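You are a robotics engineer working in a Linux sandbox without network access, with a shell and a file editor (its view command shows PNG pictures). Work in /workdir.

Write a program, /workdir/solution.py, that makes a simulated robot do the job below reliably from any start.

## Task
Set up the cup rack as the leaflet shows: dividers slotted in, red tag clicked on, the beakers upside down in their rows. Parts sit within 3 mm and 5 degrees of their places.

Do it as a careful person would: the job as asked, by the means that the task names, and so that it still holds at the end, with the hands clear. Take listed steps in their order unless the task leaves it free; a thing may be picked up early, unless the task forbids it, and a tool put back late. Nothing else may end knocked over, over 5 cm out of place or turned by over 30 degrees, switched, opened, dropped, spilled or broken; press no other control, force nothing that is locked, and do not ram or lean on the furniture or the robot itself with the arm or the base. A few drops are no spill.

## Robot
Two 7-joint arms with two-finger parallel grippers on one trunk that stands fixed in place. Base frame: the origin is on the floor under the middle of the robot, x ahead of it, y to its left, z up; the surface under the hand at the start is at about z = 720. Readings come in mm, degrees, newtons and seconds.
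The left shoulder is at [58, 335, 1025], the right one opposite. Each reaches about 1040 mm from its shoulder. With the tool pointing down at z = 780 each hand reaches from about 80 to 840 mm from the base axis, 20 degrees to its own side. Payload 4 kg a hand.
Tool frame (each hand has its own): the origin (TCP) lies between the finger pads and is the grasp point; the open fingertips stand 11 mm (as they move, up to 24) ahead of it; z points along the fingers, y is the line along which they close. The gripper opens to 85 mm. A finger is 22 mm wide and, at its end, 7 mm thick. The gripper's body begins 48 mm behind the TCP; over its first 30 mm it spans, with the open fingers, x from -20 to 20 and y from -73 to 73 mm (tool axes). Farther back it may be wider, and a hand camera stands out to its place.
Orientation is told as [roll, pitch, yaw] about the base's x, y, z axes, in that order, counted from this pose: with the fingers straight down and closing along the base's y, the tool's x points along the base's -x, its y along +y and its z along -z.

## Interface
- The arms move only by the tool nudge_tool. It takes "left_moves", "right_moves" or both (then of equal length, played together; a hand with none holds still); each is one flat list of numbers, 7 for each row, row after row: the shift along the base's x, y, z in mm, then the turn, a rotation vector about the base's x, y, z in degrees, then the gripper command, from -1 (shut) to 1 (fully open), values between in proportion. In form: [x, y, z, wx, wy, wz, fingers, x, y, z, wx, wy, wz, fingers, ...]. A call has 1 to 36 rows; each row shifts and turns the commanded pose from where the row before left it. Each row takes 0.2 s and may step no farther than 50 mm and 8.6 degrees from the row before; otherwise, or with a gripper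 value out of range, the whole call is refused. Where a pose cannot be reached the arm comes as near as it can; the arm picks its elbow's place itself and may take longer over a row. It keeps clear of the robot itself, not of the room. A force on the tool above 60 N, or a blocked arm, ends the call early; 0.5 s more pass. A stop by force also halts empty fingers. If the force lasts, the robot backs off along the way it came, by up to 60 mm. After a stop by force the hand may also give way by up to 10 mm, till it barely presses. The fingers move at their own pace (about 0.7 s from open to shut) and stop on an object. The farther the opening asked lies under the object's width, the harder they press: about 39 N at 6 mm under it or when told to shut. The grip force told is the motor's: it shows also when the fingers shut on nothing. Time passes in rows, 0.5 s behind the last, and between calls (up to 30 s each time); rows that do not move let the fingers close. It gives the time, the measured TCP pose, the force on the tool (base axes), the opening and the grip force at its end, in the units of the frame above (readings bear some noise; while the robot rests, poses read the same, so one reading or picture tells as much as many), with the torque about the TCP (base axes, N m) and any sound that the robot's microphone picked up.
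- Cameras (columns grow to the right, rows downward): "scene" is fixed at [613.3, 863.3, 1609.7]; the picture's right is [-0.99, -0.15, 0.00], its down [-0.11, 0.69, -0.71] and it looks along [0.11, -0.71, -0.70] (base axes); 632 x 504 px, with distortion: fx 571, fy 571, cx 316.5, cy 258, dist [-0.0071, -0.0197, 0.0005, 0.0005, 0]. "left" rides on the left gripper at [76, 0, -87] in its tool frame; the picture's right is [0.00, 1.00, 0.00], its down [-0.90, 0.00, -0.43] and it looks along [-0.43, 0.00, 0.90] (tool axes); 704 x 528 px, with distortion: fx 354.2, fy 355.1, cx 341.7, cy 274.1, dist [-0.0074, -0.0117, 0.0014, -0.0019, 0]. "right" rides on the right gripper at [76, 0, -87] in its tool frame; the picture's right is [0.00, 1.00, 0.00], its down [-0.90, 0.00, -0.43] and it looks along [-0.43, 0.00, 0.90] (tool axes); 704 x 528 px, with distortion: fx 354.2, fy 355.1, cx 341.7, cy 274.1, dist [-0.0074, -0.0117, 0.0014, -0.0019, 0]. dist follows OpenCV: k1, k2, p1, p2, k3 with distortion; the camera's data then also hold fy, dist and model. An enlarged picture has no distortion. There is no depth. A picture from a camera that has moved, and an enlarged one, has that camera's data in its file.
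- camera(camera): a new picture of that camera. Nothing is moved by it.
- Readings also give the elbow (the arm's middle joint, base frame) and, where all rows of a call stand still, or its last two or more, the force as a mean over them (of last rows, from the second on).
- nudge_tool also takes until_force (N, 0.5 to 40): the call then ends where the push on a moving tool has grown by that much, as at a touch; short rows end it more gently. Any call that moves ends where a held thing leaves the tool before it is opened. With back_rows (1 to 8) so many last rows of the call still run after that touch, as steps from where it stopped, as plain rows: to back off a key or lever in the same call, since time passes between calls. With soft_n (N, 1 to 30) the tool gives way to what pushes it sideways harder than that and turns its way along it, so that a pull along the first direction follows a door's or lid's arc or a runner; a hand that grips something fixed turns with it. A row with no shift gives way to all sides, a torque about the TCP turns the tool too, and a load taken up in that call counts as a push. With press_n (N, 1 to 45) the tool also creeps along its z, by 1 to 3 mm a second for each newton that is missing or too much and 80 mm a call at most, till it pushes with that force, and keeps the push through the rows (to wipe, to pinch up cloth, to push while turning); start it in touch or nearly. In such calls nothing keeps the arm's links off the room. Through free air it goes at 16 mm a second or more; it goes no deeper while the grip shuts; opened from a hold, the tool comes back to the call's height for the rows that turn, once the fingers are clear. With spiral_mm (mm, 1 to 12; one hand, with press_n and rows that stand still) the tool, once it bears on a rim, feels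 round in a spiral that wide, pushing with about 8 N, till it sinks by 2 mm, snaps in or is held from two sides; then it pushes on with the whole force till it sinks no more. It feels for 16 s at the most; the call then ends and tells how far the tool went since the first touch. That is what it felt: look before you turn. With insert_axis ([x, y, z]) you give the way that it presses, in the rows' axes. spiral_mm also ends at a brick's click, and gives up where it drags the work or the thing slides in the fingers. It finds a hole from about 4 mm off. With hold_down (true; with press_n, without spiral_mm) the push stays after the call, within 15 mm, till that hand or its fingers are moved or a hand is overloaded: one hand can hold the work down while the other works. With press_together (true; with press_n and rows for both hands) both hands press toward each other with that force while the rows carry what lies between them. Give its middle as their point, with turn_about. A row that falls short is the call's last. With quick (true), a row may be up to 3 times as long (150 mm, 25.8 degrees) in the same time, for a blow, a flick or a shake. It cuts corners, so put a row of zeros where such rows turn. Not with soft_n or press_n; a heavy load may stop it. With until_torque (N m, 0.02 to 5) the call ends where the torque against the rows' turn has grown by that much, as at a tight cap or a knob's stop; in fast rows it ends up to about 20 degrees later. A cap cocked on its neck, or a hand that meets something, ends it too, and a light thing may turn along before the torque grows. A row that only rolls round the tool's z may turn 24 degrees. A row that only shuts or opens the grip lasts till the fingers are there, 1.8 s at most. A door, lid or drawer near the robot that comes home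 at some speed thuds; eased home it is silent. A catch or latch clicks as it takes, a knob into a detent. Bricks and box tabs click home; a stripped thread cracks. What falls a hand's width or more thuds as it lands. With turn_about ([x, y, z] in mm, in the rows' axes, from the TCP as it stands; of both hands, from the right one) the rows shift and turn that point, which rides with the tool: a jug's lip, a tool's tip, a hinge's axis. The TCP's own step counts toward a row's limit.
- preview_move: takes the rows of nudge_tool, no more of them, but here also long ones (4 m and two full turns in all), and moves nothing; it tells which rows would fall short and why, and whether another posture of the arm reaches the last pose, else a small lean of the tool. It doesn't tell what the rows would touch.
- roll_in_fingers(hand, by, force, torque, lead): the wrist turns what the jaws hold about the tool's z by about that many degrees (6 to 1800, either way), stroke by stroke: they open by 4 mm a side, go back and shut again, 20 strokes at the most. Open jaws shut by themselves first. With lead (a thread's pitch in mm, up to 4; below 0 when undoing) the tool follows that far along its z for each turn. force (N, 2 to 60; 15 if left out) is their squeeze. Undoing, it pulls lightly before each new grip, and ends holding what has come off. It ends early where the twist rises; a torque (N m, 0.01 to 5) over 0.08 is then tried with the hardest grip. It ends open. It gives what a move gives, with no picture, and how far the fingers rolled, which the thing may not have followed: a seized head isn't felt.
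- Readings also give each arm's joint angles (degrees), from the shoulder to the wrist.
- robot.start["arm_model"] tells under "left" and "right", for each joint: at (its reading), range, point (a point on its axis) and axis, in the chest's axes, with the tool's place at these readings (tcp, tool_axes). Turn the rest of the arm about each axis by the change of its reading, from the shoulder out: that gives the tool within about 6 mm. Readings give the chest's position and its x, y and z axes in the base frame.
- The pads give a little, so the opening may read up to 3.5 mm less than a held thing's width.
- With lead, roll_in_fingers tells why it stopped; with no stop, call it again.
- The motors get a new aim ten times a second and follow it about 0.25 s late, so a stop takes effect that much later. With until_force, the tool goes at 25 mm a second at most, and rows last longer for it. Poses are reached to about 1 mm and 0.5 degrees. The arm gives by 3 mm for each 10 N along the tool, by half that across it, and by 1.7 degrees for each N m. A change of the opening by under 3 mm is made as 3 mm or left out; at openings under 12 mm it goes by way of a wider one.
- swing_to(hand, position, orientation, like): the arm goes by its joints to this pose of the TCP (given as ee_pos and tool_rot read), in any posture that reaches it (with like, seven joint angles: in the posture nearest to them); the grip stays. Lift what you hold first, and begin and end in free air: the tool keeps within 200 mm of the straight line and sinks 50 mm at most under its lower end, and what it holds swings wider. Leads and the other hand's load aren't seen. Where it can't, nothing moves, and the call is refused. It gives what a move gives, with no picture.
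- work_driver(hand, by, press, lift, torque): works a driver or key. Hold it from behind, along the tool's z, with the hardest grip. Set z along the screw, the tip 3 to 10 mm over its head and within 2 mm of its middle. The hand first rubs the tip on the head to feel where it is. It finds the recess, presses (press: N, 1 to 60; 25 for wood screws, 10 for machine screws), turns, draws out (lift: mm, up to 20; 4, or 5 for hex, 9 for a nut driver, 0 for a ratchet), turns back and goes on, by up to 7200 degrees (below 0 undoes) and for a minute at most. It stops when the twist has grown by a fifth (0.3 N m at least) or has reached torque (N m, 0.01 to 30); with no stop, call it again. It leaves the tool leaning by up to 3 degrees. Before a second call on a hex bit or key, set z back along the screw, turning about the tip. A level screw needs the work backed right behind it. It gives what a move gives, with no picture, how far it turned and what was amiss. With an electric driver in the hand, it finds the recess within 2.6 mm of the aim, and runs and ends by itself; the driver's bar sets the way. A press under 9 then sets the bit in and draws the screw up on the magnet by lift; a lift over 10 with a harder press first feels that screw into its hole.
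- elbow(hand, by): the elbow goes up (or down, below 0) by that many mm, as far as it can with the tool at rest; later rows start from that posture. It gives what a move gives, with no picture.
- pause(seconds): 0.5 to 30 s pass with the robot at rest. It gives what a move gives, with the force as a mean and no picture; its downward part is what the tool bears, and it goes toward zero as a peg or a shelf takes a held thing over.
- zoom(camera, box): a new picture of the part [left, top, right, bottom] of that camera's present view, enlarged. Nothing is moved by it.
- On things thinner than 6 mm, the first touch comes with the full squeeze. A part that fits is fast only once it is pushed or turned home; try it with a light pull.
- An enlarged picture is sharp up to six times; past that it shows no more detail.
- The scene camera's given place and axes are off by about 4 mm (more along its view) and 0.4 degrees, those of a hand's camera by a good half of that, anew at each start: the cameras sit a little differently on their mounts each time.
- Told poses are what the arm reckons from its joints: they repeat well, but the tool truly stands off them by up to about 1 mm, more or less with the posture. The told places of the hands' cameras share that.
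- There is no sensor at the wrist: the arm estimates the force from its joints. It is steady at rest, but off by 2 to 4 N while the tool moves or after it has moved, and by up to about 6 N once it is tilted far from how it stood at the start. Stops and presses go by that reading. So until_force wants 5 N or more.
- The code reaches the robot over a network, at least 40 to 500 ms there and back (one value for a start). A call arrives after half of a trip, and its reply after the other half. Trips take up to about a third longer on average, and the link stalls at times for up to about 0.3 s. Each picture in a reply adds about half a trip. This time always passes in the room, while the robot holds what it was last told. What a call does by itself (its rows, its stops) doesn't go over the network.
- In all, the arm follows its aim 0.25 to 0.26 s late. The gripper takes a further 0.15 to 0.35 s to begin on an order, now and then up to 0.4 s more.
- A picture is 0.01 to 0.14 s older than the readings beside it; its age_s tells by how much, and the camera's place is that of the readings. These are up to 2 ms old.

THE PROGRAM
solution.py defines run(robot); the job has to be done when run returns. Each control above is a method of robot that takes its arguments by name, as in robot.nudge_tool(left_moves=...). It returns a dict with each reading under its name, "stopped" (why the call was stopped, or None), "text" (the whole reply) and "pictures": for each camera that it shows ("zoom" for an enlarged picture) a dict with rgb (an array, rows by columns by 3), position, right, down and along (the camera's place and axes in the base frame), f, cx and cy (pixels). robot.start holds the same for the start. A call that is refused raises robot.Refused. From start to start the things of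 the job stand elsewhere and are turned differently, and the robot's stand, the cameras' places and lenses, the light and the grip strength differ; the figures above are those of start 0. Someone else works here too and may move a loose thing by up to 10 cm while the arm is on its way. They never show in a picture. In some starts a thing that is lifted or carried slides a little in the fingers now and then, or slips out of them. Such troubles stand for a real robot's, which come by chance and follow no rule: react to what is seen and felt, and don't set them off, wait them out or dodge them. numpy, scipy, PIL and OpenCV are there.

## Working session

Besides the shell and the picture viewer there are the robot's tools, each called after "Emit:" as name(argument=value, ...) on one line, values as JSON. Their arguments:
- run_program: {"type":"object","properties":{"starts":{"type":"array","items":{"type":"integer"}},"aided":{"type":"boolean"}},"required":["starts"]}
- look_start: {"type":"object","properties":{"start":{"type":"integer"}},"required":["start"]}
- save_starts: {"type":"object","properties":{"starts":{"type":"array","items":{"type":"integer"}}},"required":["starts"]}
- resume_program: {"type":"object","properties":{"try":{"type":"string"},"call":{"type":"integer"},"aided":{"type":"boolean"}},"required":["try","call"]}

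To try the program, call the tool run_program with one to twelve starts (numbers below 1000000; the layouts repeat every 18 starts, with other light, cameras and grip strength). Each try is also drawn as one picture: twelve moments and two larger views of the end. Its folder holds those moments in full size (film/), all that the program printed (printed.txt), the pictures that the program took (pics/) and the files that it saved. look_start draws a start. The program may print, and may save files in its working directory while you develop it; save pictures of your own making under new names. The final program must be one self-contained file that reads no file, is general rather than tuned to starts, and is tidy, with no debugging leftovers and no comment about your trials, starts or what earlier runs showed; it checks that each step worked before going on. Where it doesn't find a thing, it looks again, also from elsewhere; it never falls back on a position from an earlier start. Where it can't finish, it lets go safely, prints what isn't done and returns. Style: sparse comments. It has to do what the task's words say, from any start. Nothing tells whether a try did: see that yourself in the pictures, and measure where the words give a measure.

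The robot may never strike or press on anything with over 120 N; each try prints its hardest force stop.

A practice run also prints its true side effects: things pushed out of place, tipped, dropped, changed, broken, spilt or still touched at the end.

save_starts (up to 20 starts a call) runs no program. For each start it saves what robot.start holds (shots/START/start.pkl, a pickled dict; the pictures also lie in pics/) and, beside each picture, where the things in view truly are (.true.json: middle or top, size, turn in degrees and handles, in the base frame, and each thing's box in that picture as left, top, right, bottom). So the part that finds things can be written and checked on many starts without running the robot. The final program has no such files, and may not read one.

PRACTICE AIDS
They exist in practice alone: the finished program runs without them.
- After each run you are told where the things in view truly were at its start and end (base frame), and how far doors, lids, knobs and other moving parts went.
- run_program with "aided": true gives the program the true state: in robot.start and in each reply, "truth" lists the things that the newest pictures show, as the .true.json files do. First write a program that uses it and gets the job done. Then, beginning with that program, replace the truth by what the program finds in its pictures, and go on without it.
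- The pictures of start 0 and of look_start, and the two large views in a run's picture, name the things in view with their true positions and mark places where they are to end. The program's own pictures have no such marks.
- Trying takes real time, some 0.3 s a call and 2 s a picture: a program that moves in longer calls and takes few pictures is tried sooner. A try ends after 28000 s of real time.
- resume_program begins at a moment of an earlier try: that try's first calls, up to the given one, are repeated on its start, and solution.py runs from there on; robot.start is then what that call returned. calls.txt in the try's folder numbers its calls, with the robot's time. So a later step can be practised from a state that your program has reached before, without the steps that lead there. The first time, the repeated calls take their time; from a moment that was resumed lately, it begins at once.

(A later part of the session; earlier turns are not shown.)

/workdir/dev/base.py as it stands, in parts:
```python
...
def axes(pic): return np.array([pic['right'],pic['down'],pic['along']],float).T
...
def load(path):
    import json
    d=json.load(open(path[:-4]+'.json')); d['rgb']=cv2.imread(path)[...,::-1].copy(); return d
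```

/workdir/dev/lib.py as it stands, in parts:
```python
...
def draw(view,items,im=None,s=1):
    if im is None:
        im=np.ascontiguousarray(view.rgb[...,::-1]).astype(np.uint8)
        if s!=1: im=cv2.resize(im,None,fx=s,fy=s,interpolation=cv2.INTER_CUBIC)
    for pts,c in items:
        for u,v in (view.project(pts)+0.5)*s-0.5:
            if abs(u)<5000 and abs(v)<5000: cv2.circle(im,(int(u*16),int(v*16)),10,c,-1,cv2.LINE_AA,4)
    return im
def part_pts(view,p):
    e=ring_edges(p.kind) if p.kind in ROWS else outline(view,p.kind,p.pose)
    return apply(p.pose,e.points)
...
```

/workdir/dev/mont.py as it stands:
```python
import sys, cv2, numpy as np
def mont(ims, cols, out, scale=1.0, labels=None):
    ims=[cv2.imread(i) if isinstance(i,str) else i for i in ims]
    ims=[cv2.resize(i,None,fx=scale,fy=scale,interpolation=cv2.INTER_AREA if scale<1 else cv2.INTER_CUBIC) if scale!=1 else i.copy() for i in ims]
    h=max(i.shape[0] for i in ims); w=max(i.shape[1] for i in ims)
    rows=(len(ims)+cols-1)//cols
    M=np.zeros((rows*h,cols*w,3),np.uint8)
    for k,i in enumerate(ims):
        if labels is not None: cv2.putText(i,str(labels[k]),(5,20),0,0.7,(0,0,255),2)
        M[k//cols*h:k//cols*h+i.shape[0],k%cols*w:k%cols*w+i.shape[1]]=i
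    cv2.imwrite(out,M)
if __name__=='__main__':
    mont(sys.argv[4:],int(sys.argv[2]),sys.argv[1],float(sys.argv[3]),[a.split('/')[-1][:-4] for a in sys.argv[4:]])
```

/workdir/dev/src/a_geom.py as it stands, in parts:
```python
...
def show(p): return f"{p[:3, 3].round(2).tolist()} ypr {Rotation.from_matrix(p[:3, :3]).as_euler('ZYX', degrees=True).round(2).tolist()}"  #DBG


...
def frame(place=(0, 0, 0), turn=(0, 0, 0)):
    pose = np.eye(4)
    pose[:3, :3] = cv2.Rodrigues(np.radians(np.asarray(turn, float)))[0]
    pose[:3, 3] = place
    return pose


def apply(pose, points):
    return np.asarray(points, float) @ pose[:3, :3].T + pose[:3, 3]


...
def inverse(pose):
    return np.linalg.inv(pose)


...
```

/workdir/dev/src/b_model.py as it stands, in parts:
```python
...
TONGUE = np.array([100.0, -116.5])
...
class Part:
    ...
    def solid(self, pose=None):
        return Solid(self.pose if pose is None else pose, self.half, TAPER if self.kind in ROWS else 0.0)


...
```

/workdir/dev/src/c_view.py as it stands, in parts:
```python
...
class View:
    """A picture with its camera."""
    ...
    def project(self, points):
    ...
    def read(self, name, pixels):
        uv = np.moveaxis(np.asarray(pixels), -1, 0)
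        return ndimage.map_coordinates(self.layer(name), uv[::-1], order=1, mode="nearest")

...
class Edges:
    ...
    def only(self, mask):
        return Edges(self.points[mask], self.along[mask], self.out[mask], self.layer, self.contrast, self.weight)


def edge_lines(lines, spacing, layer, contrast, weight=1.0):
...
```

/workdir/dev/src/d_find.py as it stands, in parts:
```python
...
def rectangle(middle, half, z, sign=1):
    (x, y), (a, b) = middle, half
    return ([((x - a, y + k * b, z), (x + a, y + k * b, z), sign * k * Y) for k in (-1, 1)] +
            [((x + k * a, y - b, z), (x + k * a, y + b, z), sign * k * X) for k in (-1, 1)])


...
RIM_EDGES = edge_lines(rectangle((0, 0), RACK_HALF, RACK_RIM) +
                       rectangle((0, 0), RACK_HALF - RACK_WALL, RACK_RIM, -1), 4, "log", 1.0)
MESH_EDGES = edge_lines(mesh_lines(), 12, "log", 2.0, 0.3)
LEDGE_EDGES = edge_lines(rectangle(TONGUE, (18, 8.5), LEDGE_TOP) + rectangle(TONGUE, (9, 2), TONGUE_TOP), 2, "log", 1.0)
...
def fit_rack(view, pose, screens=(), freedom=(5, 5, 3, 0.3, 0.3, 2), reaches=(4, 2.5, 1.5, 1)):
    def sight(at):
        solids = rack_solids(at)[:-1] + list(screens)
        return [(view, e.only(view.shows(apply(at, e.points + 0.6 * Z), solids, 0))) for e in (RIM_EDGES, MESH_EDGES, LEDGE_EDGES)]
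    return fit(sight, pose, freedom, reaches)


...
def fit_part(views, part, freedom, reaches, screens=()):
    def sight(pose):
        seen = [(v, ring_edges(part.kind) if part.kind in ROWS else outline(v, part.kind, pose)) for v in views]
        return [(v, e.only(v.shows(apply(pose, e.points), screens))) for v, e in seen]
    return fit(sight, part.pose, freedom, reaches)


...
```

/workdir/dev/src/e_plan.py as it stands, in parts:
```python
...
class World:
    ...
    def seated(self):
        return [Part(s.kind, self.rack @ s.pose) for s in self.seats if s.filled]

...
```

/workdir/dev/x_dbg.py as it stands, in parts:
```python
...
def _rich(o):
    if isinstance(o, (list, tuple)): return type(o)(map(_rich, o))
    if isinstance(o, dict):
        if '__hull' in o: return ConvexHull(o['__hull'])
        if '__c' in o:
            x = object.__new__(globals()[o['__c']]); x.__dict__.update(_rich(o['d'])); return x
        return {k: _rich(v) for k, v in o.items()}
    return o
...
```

```bash
cd /workdir; find . -name "*.true.json" | sed 's/\/pics.*//' | sort | uniq -c | tr '\n' ' '; python3 - <<'EOF'
import json
for c in ('scene','left','right'):
    d=json.load(open(f'shots/8/pics/000_{c}.true.json'))
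    print(c,type(d), len(d))
    for t in (d if isinstance(d,list) else d.get('things',d)): print('  ',str(t)[:230])
EOF
```

```text
      3 ./shots/10       3 ./shots/11       3 ./shots/14       3 ./shots/17       3 ./shots/2       3 ./shots/8       3 ./shots/9 scene <class 'dict'> 2
   {'name': 'cup rack', 'centre': [717.0, -16.0, 747.0], 'size': [285.0, 233.0, 54.0], 'yaw': -90.0, 'tilt': 0, 'foot_top_z': [720.0, 774.0], 'box': [227, 195, 385, 345]}
   {'name': 'long divider', 'centre': [727.0, 356.0, 747.0], 'size': [271.0, 3.0, 42.0], 'yaw': 180.0, 'tilt': 0, 'foot_top_z': [726.0, 768.0], 'box': [136, 357, 247, 449]}
   {'name': 'long divider', 'centre': [727.0, 318.0, 747.0], 'size': [271.0, 3.0, 42.0], 'yaw': 180.0, 'tilt': 0, 'foot_top_z': [726.0, 768.0], 'box': [150, 341, 260, 431]}
   {'name': 'short divider', 'centre': [763.0, 278.0, 747.0], 'size': [202.0, 3.0, 42.0], 'yaw': 180.0, 'tilt': 0, 'foot_top_z': [726.0, 768.0], 'box': [164, 326, 245, 391]}
   {'name': 'short divider', 'centre': [763.0, 238.0, 747.0], 'size': [202.0, 3.0, 42.0], 'yaw': 180.0, 'tilt': 0, 'foot_top_z': [726.0, 768.0], 'box': [179, 311, 259, 375]}
   {'name': 'short divider', 'centre': [763.0, 198.0, 747.0], 'size': [202.0, 3.0, 42.0], 'yaw': 180.0, 'tilt': 0, 'foot_top_z': [726.0, 768.0], 'box': [192, 297, 271, 359]}
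   {'name': 'espresso beaker', 'centre': [617.0, -306.0, 763.0], 'size': [56.0, 56.0, 74.0], 'yaw': 0.0, 'tilt': 180, 'foot_top_z': [726.0, 800.0], 'box': [405, 183, 429, 219]}
   {'name': 'espresso beaker', 'centre': [617.0, -232.0, 763.0], 'size': [56.0, 56.0, 74.0], 'yaw': 0.0, 'tilt': 180, 'foot_top_z': [726.0, 800.0], 'box': [387, 203, 413, 239]}
   {'name': 'espresso beaker', 'centre': [763.0, -380.0, 763.0], 'size': [56.0, 56.0, 74.0], 'yaw': 0.0, 'tilt': 180, 'foot_top_z': [726.0, 800.0], 'box': [370, 140, 390, 174]}
   {'name': 'espresso beaker', 'centre': [617.0, -380.0, 763.0], 'size': [56.0, 56.0, 74.0], 'yaw': 0.0, 'tilt': 180, 'foot_top_z': [726.0, 800.0], 'box': [420, 165, 443, 200]}
   {'name': 'espresso beaker', 'centre': [836.0, -306.0, 763.0], 'size': [56.0, 56.0, 74.0], 'yaw': 0.0, 'tilt': 180, 'foot_top_z': [726.0, 800.0], 'box': [330, 145, 350, 179]}
   {'name': 'espresso beaker', 'centre': [836.0, -232.0, 763.0], 'size': [56.0, 56.0, 74.0], 'yaw': 0.0, 'tilt': 180, 'foot_top_z': [726.0, 800.0], 'box': [312, 162, 334, 198]}
   {'name': 'espresso beaker', 'centre': [763.0, -306.0, 763.0], 'size': [56.0, 56.0, 74.0], 'yaw': 0.0, 'tilt': 180, 'foot_top_z': [726.0, 800.0], 'box': [354, 157, 375, 192]}
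   {'name': 'espresso beaker', 'centre': [763.0, -232.0, 763.0], 'size': [56.0, 56.0, 74.0], 'yaw': 0.0, 'tilt': 180, 'foot_top_z': [726.0, 800.0], 'box': [336, 175, 358, 211]}
   {'name': 'espresso beaker', 'centre': [690.0, -306.0, 763.0], 'size': [56.0, 56.0, 74.0], 'yaw': 0.0, 'tilt': 180, 'foot_top_z': [726.0, 800.0], 'box': [379, 170, 401, 205]}
   {'name': 'espresso beaker', 'centre': [690.0, -232.0, 763.0], 'size': [56.0, 56.0, 74.0], 'yaw': 0.0, 'tilt': 180, 'foot_top_z': [726.0, 800.0], 'box': [361, 188, 385, 224]}
left <class 'dict'> 2
   {'name': 'cup rack', 'centre': [717.0, -16.0, 747.0], 'size': [285.0, 233.0, 54.0], 'yaw': -90.0, 'tilt': 0, 'foot_top_z': [720.0, 774.0], 'box': [198, 355, 409, 489]}
   {'name': 'long divider', 'centre': [727.0, 356.0, 747.0], 'size': [271.0, 3.0, 42.0], 'yaw': 180.0, 'tilt': 0, 'foot_top_z': [726.0, 768.0], 'box': [552, 342, 588, 414]}
   {'name': 'long divider', 'centre': [727.0, 318.0, 747.0], 'size': [271.0, 3.0, 42.0], 'yaw': 180.0, 'tilt': 0, 'foot_top_z': [726.0, 768.0], 'box': [503, 342, 560, 495]}
   {'name': 'short divider', 'centre': [763.0, 278.0, 747.0], 'size': [202.0, 3.0, 42.0], 'yaw': 180.0, 'tilt': 0, 'foot_top_z': [726.0, 768.0], 'box': [480, 437, 500, 496]}
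   {'name': 'short divider', 'centre': [763.0, 238.0, 747.0], 'size': [202.0, 3.0, 42.0], 'yaw': 180.0, 'tilt': 0, 'foot_top_z': [726.0, 768.0], 'box': [456, 406, 483, 496]}
   {'name': 'short divider', 'centre': [763.0, 198.0, 747.0], 'size': [202.0, 3.0, 42.0], 'yaw': 180.0, 'tilt': 0, 'foot_top_z': [726.0, 768.0], 'box': [433, 383, 458, 496]}
   {'name': 'espresso beaker', 'centre': [617.0, -306.0, 763.0], 'size': [56.0, 56.0, 74.0], 'yaw': 0.0, 'tilt': 180, 'foot_top_z': [726.0, 800.0], 'box': [41, 341, 116, 408]}
   {'name': 'espresso beaker', 'centre': [617.0, -232.0, 763.0], 'size': [56.0, 56.0, 74.0], 'yaw': 0.0, 'tilt': 180, 'foot_top_z': [726.0, 800.0], 'box': [100, 341, 165, 408]}
   {'name': 'espresso beaker', 'centre': [763.0, -380.0, 763.0], 'size': [56.0, 56.0, 74.0], 'yaw': 0.0, 'tilt': 180, 'foot_top_z': [726.0, 800.0], 'box': [31, 418, 72, 464]}
   {'name': 'espresso beaker', 'centre': [617.0, -380.0, 763.0], 'size': [56.0, 56.0, 74.0], 'yaw': 0.0, 'tilt': 180, 'foot_top_z': [726.0, 800.0], 'box': [-16, 341, 65, 409]}
   {'name': 'espresso beaker', 'centre': [836.0, -306.0, 763.0], 'size': [56.0, 56.0, 74.0], 'yaw': 0.0, 'tilt': 180, 'foot_top_z': [726.0, 800.0]}
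   {'name': 'espresso beaker', 'centre': [836.0, -232.0, 763.0], 'size': [56.0, 56.0, 74.0], 'yaw': 0.0, 'tilt': 180, 'foot_top_z': [726.0, 800.0], 'box': [149, 454, 196, 516]}
   {'name': 'espresso beaker', 'centre': [763.0, -306.0, 763.0], 'size': [56.0, 56.0, 74.0], 'yaw': 0.0, 'tilt': 180, 'foot_top_z': [726.0, 800.0]}
   {'name': 'espresso beaker', 'centre': [763.0, -232.0, 763.0], 'size': [56.0, 56.0, 74.0], 'yaw': 0.0, 'tilt': 180, 'foot_top_z': [726.0, 800.0]}
   {'name': 'espresso beaker', 'centre': [690.0, -306.0, 763.0], 'size': [56.0, 56.0, 74.0], 'yaw': 0.0, 'tilt': 180, 'foot_top_z': [726.0, 800.0], 'box': [61, 382, 117, 446]}
   {'name': 'espresso beaker', 'centre': [690.0, -232.0, 763.0], 'size': [56.0, 56.0, 74.0], 'yaw': 0.0, 'tilt': 180, 'foot_top_z': [726.0, 800.0]}
right <class 'dict'> 2
   {'name': 'cup rack', 'centre': [717.0, -16.0, 747.0], 'size': [285.0, 233.0, 54.0], 'yaw': -90.0, 'tilt': 0, 'foot_top_z': [720.0, 774.0], 'box': [408, 286, 665, 438]}
   {'name': 'long divider', 'centre': [727.0, 356.0, 747.0], 'size': [271.0, 3.0, 42.0], 'yaw': 180.0, 'tilt': 0, 'foot_top_z': [726.0, 768.0]}
   {'name': 'long divider', 'centre': [727.0, 318.0, 747.0], 'size': [271.0, 3.0, 42.0], 'yaw': 180.0, 'tilt': 0, 'foot_top_z': [726.0, 768.0], 'box': [701, 398, 720, 440]}
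   {'name': 'short divider', 'centre': [763.0, 278.0, 747.0], 'size': [202.0, 3.0, 42.0], 'yaw': 180.0, 'tilt': 0, 'foot_top_z': [726.0, 768.0], 'box': [677, 326, 722, 443]}
   {'name': 'short divider', 'centre': [763.0, 238.0, 747.0], 'size': [202.0, 3.0, 42.0], 'yaw': 180.0, 'tilt': 0, 'foot_top_z': [726.0, 768.0], 'box': [653, 318, 722, 438]}
   {'name': 'short divider', 'centre': [763.0, 198.0, 747.0], 'size': [202.0, 3.0, 42.0], 'yaw': 180.0, 'tilt': 0, 'foot_top_z': [726.0, 768.0], 'box': [624, 318, 701, 444]}
   {'name': 'espresso beaker', 'centre': [617.0, -306.0, 763.0], 'size': [56.0, 56.0, 74.0], 'yaw': 0.0, 'tilt': 180, 'foot_top_z': [726.0, 800.0], 'box': [284, 271, 331, 337]}
   {'name': 'espresso beaker', 'centre': [617.0, -232.0, 763.0], 'size': [56.0, 56.0, 74.0], 'yaw': 0.0, 'tilt': 180, 'foot_top_z': [726.0, 800.0], 'box': [344, 271, 390, 337]}
   {'name': 'espresso beaker', 'centre': [763.0, -380.0, 763.0], 'size': [56.0, 56.0, 74.0], 'yaw': 0.0, 'tilt': 180, 'foot_top_z': [726.0, 800.0], 'box': [235, 365, 282, 429]}
   {'name': 'espresso beaker', 'centre': [617.0, -380.0, 763.0], 'size': [56.0, 56.0, 74.0], 'yaw': 0.0, 'tilt': 180, 'foot_top_z': [726.0, 800.0], 'box': [218, 271, 274, 338]}
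   {'name': 'espresso beaker', 'centre': [836.0, -306.0, 763.0], 'size': [56.0, 56.0, 74.0], 'yaw': 0.0, 'tilt': 180, 'foot_top_z': [726.0, 800.0], 'box': [296, 406, 333, 466]}
   {'name': 'espresso beaker', 'centre': [836.0, -232.0, 763.0], 'size': [56.0, 56.0, 74.0], 'yaw': 0.0, 'tilt': 180, 'foot_top_z': [726.0, 800.0], 'box': [344, 407, 381, 466]}
   {'name': 'espresso beaker', 'centre': [763.0, -306.0, 763.0], 'size': [56.0, 56.0, 74.0], 'yaw': 0.0, 'tilt': 180, 'foot_top_z': [726.0, 800.0], 'box': [292, 368, 332, 429]}
   {'name': 'espresso beaker', 'centre': [763.0, -232.0, 763.0], 'size': [56.0, 56.0, 74.0], 'yaw': 0.0, 'tilt': 180, 'foot_top_z': [726.0, 800.0], 'box': [344, 368, 384, 428]}
   {'name': 'espresso beaker', 'centre': [690.0, -306.0, 763.0], 'size': [56.0, 56.0, 74.0], 'yaw': 0.0, 'tilt': 180, 'foot_top_z': [726.0, 800.0], 'box': [289, 324, 332, 386]}
   {'name': 'espresso beaker', 'centre': [690.0, -232.0, 763.0], 'size': [56.0, 56.0, 74.0], 'yaw': 0.0, 'tilt': 180, 'foot_top_z': [726.0, 800.0], 'box': [344, 325, 386, 386]}
```

```bash
cd /workdir; cat dev/base.py | head -30; cat > /tmp/t.py <<'EOF'
exec(open('/workdir/dev/lib.py').read())
exec(open('/workdir/dev/x_dbg.py').read())
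job=_rich(pickle.load(open('/workdir/runs/013_start5/state_101.pkl','rb')))
w=job.world
ims=[]
for f,side in (('014_start5/pics/144_zoom',0),('014_start5/pics/145_zoom',1),('013_start5/pics/124_zoom',1),('013_start5/pics/122_left',0)):
    pic=load('/workdir/runs/'+f)
    a=job.arms[side]
    v=View(pic)
    toolR=v.axes@a.lens.axes.T
    v.eye=v.eye+toolR@a.camera_error
    rack=frame((726.8,-16,720),-90.2*Z)
    for fr in ((5,5,3,.3,.3,2),(2,2,.01,.01,.01,.3)):
        p,s=fit_rack(v,rack,freedom=fr); print(f,show(p),round(s,2))
    t=Part('tag',p@frame((*TONGUE,45)))
    tp,s=fit_part([v],t,(1,1,3,.5,.5,.5),(4,2,1)); print('   tag',show(inverse(t.pose)@tp),s)
    ims.append(draw(v,[(apply(p,RIM_EDGES.points),(0,0,255)),(apply(p,LEDGE_EDGES.points),(255,0,0)),(apply(p,MESH_EDGES.points),(0,255,0)),(part_pts(v,t),(0,255,255))]))
mont(ims,2,'/workdir/dev/a.png')
EOF
python3 /tmp/t.py
```

```text
import numpy as np, cv2
from scipy.spatial.transform import Rotation as Rot
R0=np.diag([-1.,1,-1])
def rv(v): return Rot.from_rotvec(np.asarray(v,float),degrees=True).as_matrix()
def rpy2R(a): return Rot.from_euler('xyz',a,degrees=True).as_matrix()@R0
def R2rpy(R): return Rot.from_matrix(R@R0.T).as_euler('xyz',degrees=True)
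def tool(yaw,tilt,flip=True):
    R=rv([0,0,yaw])@rv([0,-tilt,0])@R0
    return R@rv([0,0,180]) if flip else R
class Kin:
    def __init__(s,start,side):
        m=start['arm_model'][side]
        s.at=np.array(m['at']); s.rng=np.array(m['range']); c=np.array(start['chest position'])
        s.pt=np.array(m['point'])+c; s.ax=np.array(m['axis']); s.ax/=np.linalg.norm(s.ax,axis=1)[:,None]
        s.tcp=np.array(m['tcp'])+c; s.R=np.array(m['tool_axes']).T
    def fk(s,q):
        R=np.eye(3); t=np.zeros(3); P=[];A=[]
        for i in range(7):
            p=R@s.pt[i]+t; a=R@s.ax[i]; P.append(p);A.append(a)
            Q=cv2.Rodrigues(a*np.radians(q[i]-s.at[i]))[0]
            R=Q@R; t=Q@(t-p)+p
        return R@s.tcp+t,R@s.R,np.array(P),np.array(A)
    def ik(s,p,R,q):
        q=np.array(q,float)
        for it in range(100):
            p1,R1,P,A=s.fk(q)
            e=np.r_[p-p1,300*cv2.Rodrigues(R@R1.T)[0].ravel()]
            if np.linalg.norm(e)<0.2: return q
            J=np.r_[np.cross(A,p1-P).T,300*A.T]
            d=np.degrees(J.T@np.linalg.solve(J@J.T+400*np.eye(6),e))Traceback (most recent call last):
  File "/tmp/t.py", line 7, in <module>
    pic=load('/workdir/runs/'+f)
  File "/workdir/dev/base.py", line 52, in load
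    d=json.load(open(path[:-4]+'.json')); d['rgb']=cv2.imread(path)[...,::-1].copy(); return d
                ~~~~^^^^^^^^^^^^^^^^^^^
FileNotFoundError: [Errno 2] No such file or directory: '/workdir/runs/014_start5/pics/144_.json'
```

View /workdir/dev/a.png

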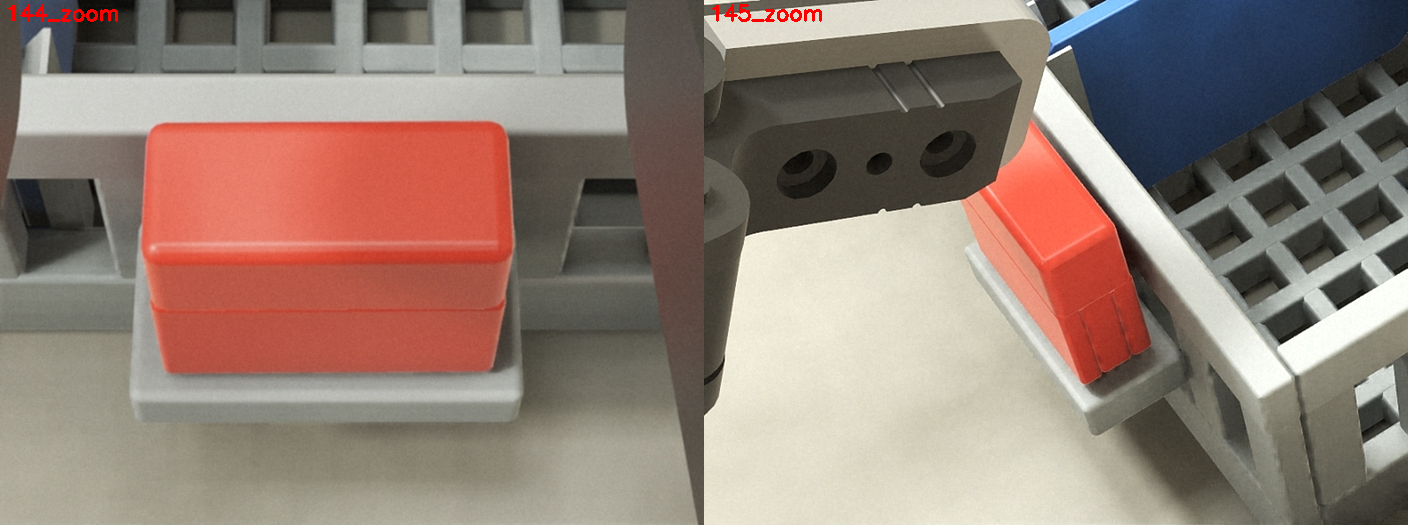

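```bash
cd /workdir; sed -i "s#load('/workdir/runs/'+f)#load('/workdir/runs/'+f+'.png')#" /tmp/t.py; python3 /tmp/t.py
```

```text
014_start5/pics/144_zoom [724.04, -15.76, 721.24] ypr [-90.49, 0.02, -0.26] 0.64
014_start5/pics/144_zoom [724.43, -15.26, 720.0] ypr [-90.31, -0.0, -0.0] 0.61
   tag [0.41, 0.8, 3.28] ypr [-0.0, -0.11, 0.15] 1.0
014_start5/pics/145_zoom [729.03, -13.08, 716.4] ypr [-90.4, -0.04, 0.22] 0.56
014_start5/pics/145_zoom [727.78, -15.07, 720.0] ypr [-90.3, 0.0, 0.0] 0.54
   tag [-0.96, -0.65, 4.39] ypr [-0.06, -0.06, 0.01] 0.7692307692307693
013_start5/pics/124_zoom [728.76, -13.98, 716.83] ypr [-90.07, 0.28, 0.2] 0.47
013_start5/pics/124_zoom [727.7, -16.67, 720.0] ypr [-90.09, 0.0, -0.0] 0.41
   tag [0.0, -0.0, 0.0] ypr [0.0, 0.0, 0.0] 0.0
013_start5/pics/122_left [726.03, -16.97, 718.37] ypr [-90.06, 0.15, -0.04] 0.53
013_start5/pics/122_left [725.54, -16.69, 720.0] ypr [-90.04, -0.0, -0.0] 0.38
   tag [0.0, -0.0, 0.0] ypr [0.0, 0.0, -0.0] 0.0
```

View /workdir/dev/a.png

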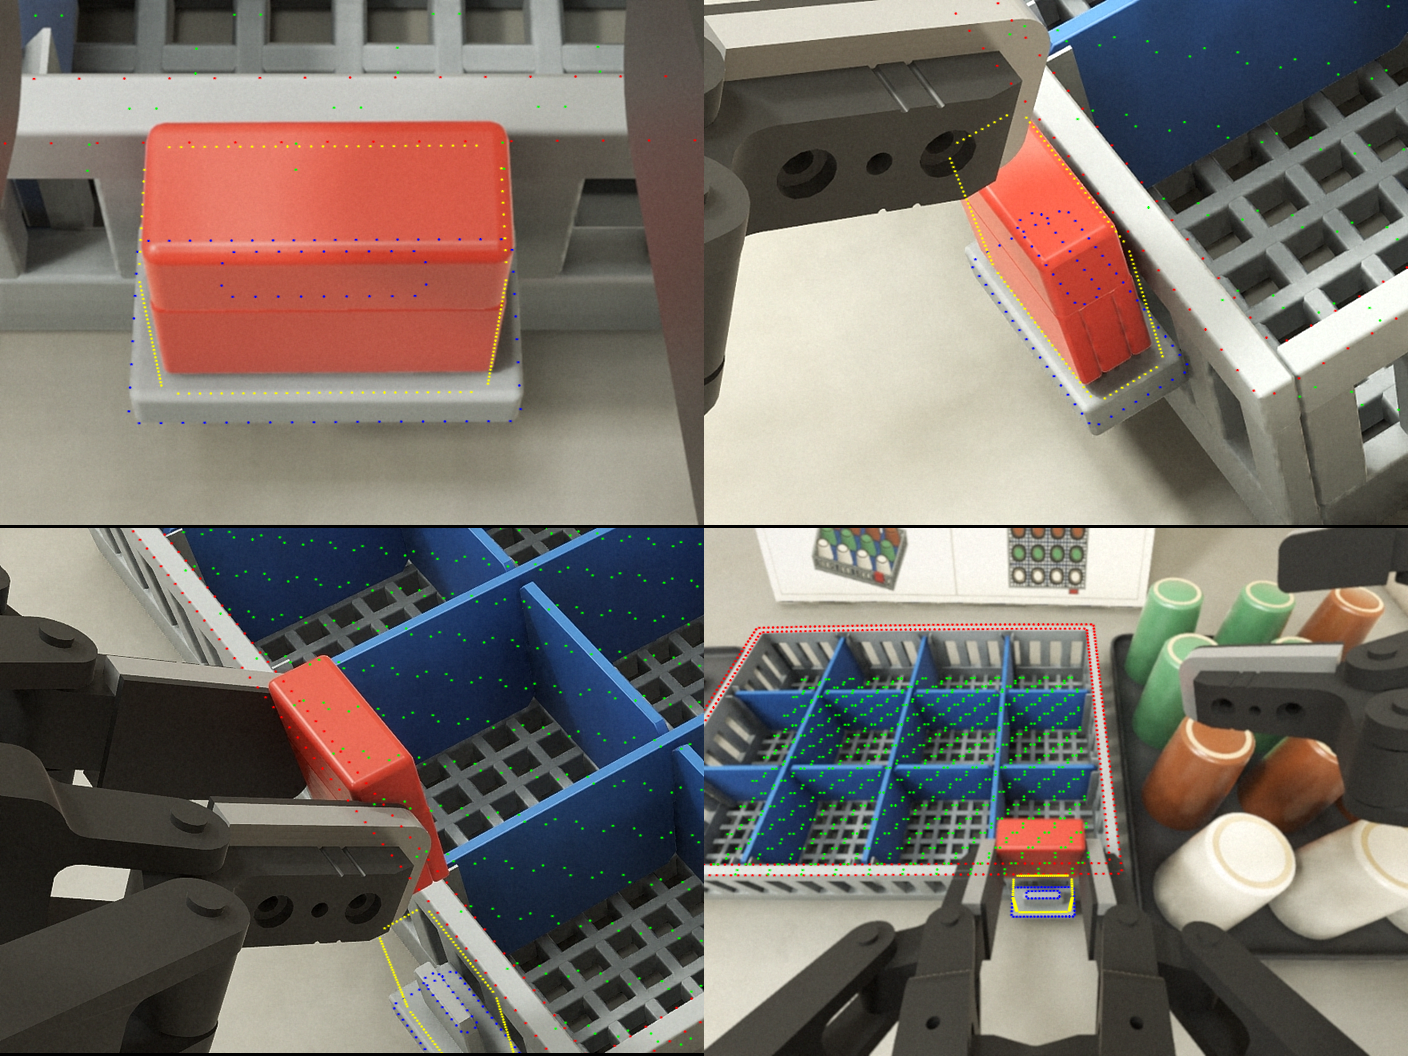

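```bash
cd /workdir; cat > /tmp/t.py <<'EOF'
exec(open('/workdir/dev/lib.py').read())
exec(open('/workdir/dev/x_dbg.py').read())
job=_rich(pickle.load(open('/workdir/runs/013_start5/state_101.pkl','rb')))
w=job.world
ims=[]
LEDGE_EDGES=LEDGE_EDGES.only(np.zeros(len(LEDGE_EDGES.points),bool))
L=edge_lines(rectangle(TONGUE, (18, 8.5), 34) + rectangle(TONGUE, (9, 2), 49), 1, "log", 1.0)
for f,side in (('014_start5/pics/144_zoom',0),('014_start5/pics/145_zoom',1),('013_start5/pics/124_zoom',1),('013_start5/pics/122_left',0)):
    pic=load('/workdir/runs/'+f+'.png')
    a=job.arms[side]
    v=View(pic)
    toolR=v.axes@a.lens.axes.T
    v.eye=v.eye+toolR@a.camera_error
    rack=frame((726.8,-16,720),-90.2*Z)
    for fr in ((5,5,3,.3,.3,2),(2,2,1,.2,.2,.3)):
        p,s=fit_rack(v,rack,[q.solid() for q in w.seated()],freedom=fr); print(f,show(p),round(s,2))
    t=Part('tag',p@frame((*TONGUE,50)))
    tp,s=fit_part([v],t,(1,1,3,.5,.5,.5),(4,2,1)); print('   tag',show(inverse(t.pose)@tp),s)
    c=v.project(apply(p,(*TONGUE,45))).astype(int); sc=1 if '14' in f[-9:] else 2.5 if 'zoom' in f else 5
    im=draw(v,[(apply(p,RIM_EDGES.points),(0,0,255)),(apply(p,L.points),(255,0,0))]+([(part_pts(v,t),(0,255,255))] if sc==1 else []),s=sc)
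    c=(c*sc).astype(int); x0=np.clip(c[0]-250,0,im.shape[1]-500); y0=np.clip(c[1]-200,0,im.shape[0]-400)
    ims.append(im[y0:y0+400,x0:x0+500])
mont(ims,2,'/workdir/dev/a.png')
EOF
python3 /tmp/t.py
```

```text
014_start5/pics/144_zoom [726.19, -15.79, 718.3] ypr [-90.64, 0.03, -0.0] 0.71
014_start5/pics/144_zoom [725.13, -16.06, 719.65] ypr [-90.37, 0.05, 0.01] 0.65
   tag [-0.32, 0.17, -1.21] ypr [0.04, -0.16, 0.16] 1.0
014_start5/pics/145_zoom [728.41, -13.91, 718.18] ypr [-90.42, 0.06, 0.04] 0.83
014_start5/pics/145_zoom [727.68, -14.91, 719.85] ypr [-90.31, 0.0, -0.02] 0.82
   tag [-0.45, -0.62, -0.0] ypr [-0.06, -0.05, 0.05] 0.7615384615384615
013_start5/pics/124_zoom [728.31, -14.81, 717.64] ypr [-90.1, 0.2, 0.02] 0.75
013_start5/pics/124_zoom [727.88, -16.28, 719.06] ypr [-90.16, -0.01, -0.03] 0.74
   tag [0.0, 0.0, 0.0] ypr [-0.0, 0.0, -0.0] 0.0
013_start5/pics/122_left [725.84, -16.97, 718.55] ypr [-90.13, 0.1, -0.08] 0.76
013_start5/pics/122_left [725.8, -16.97, 718.59] ypr [-90.14, 0.09, -0.1] 0.76
   tag [0.05, -0.0, 0.04] ypr [-0.0, 0.0, 0.0] 0.0
```

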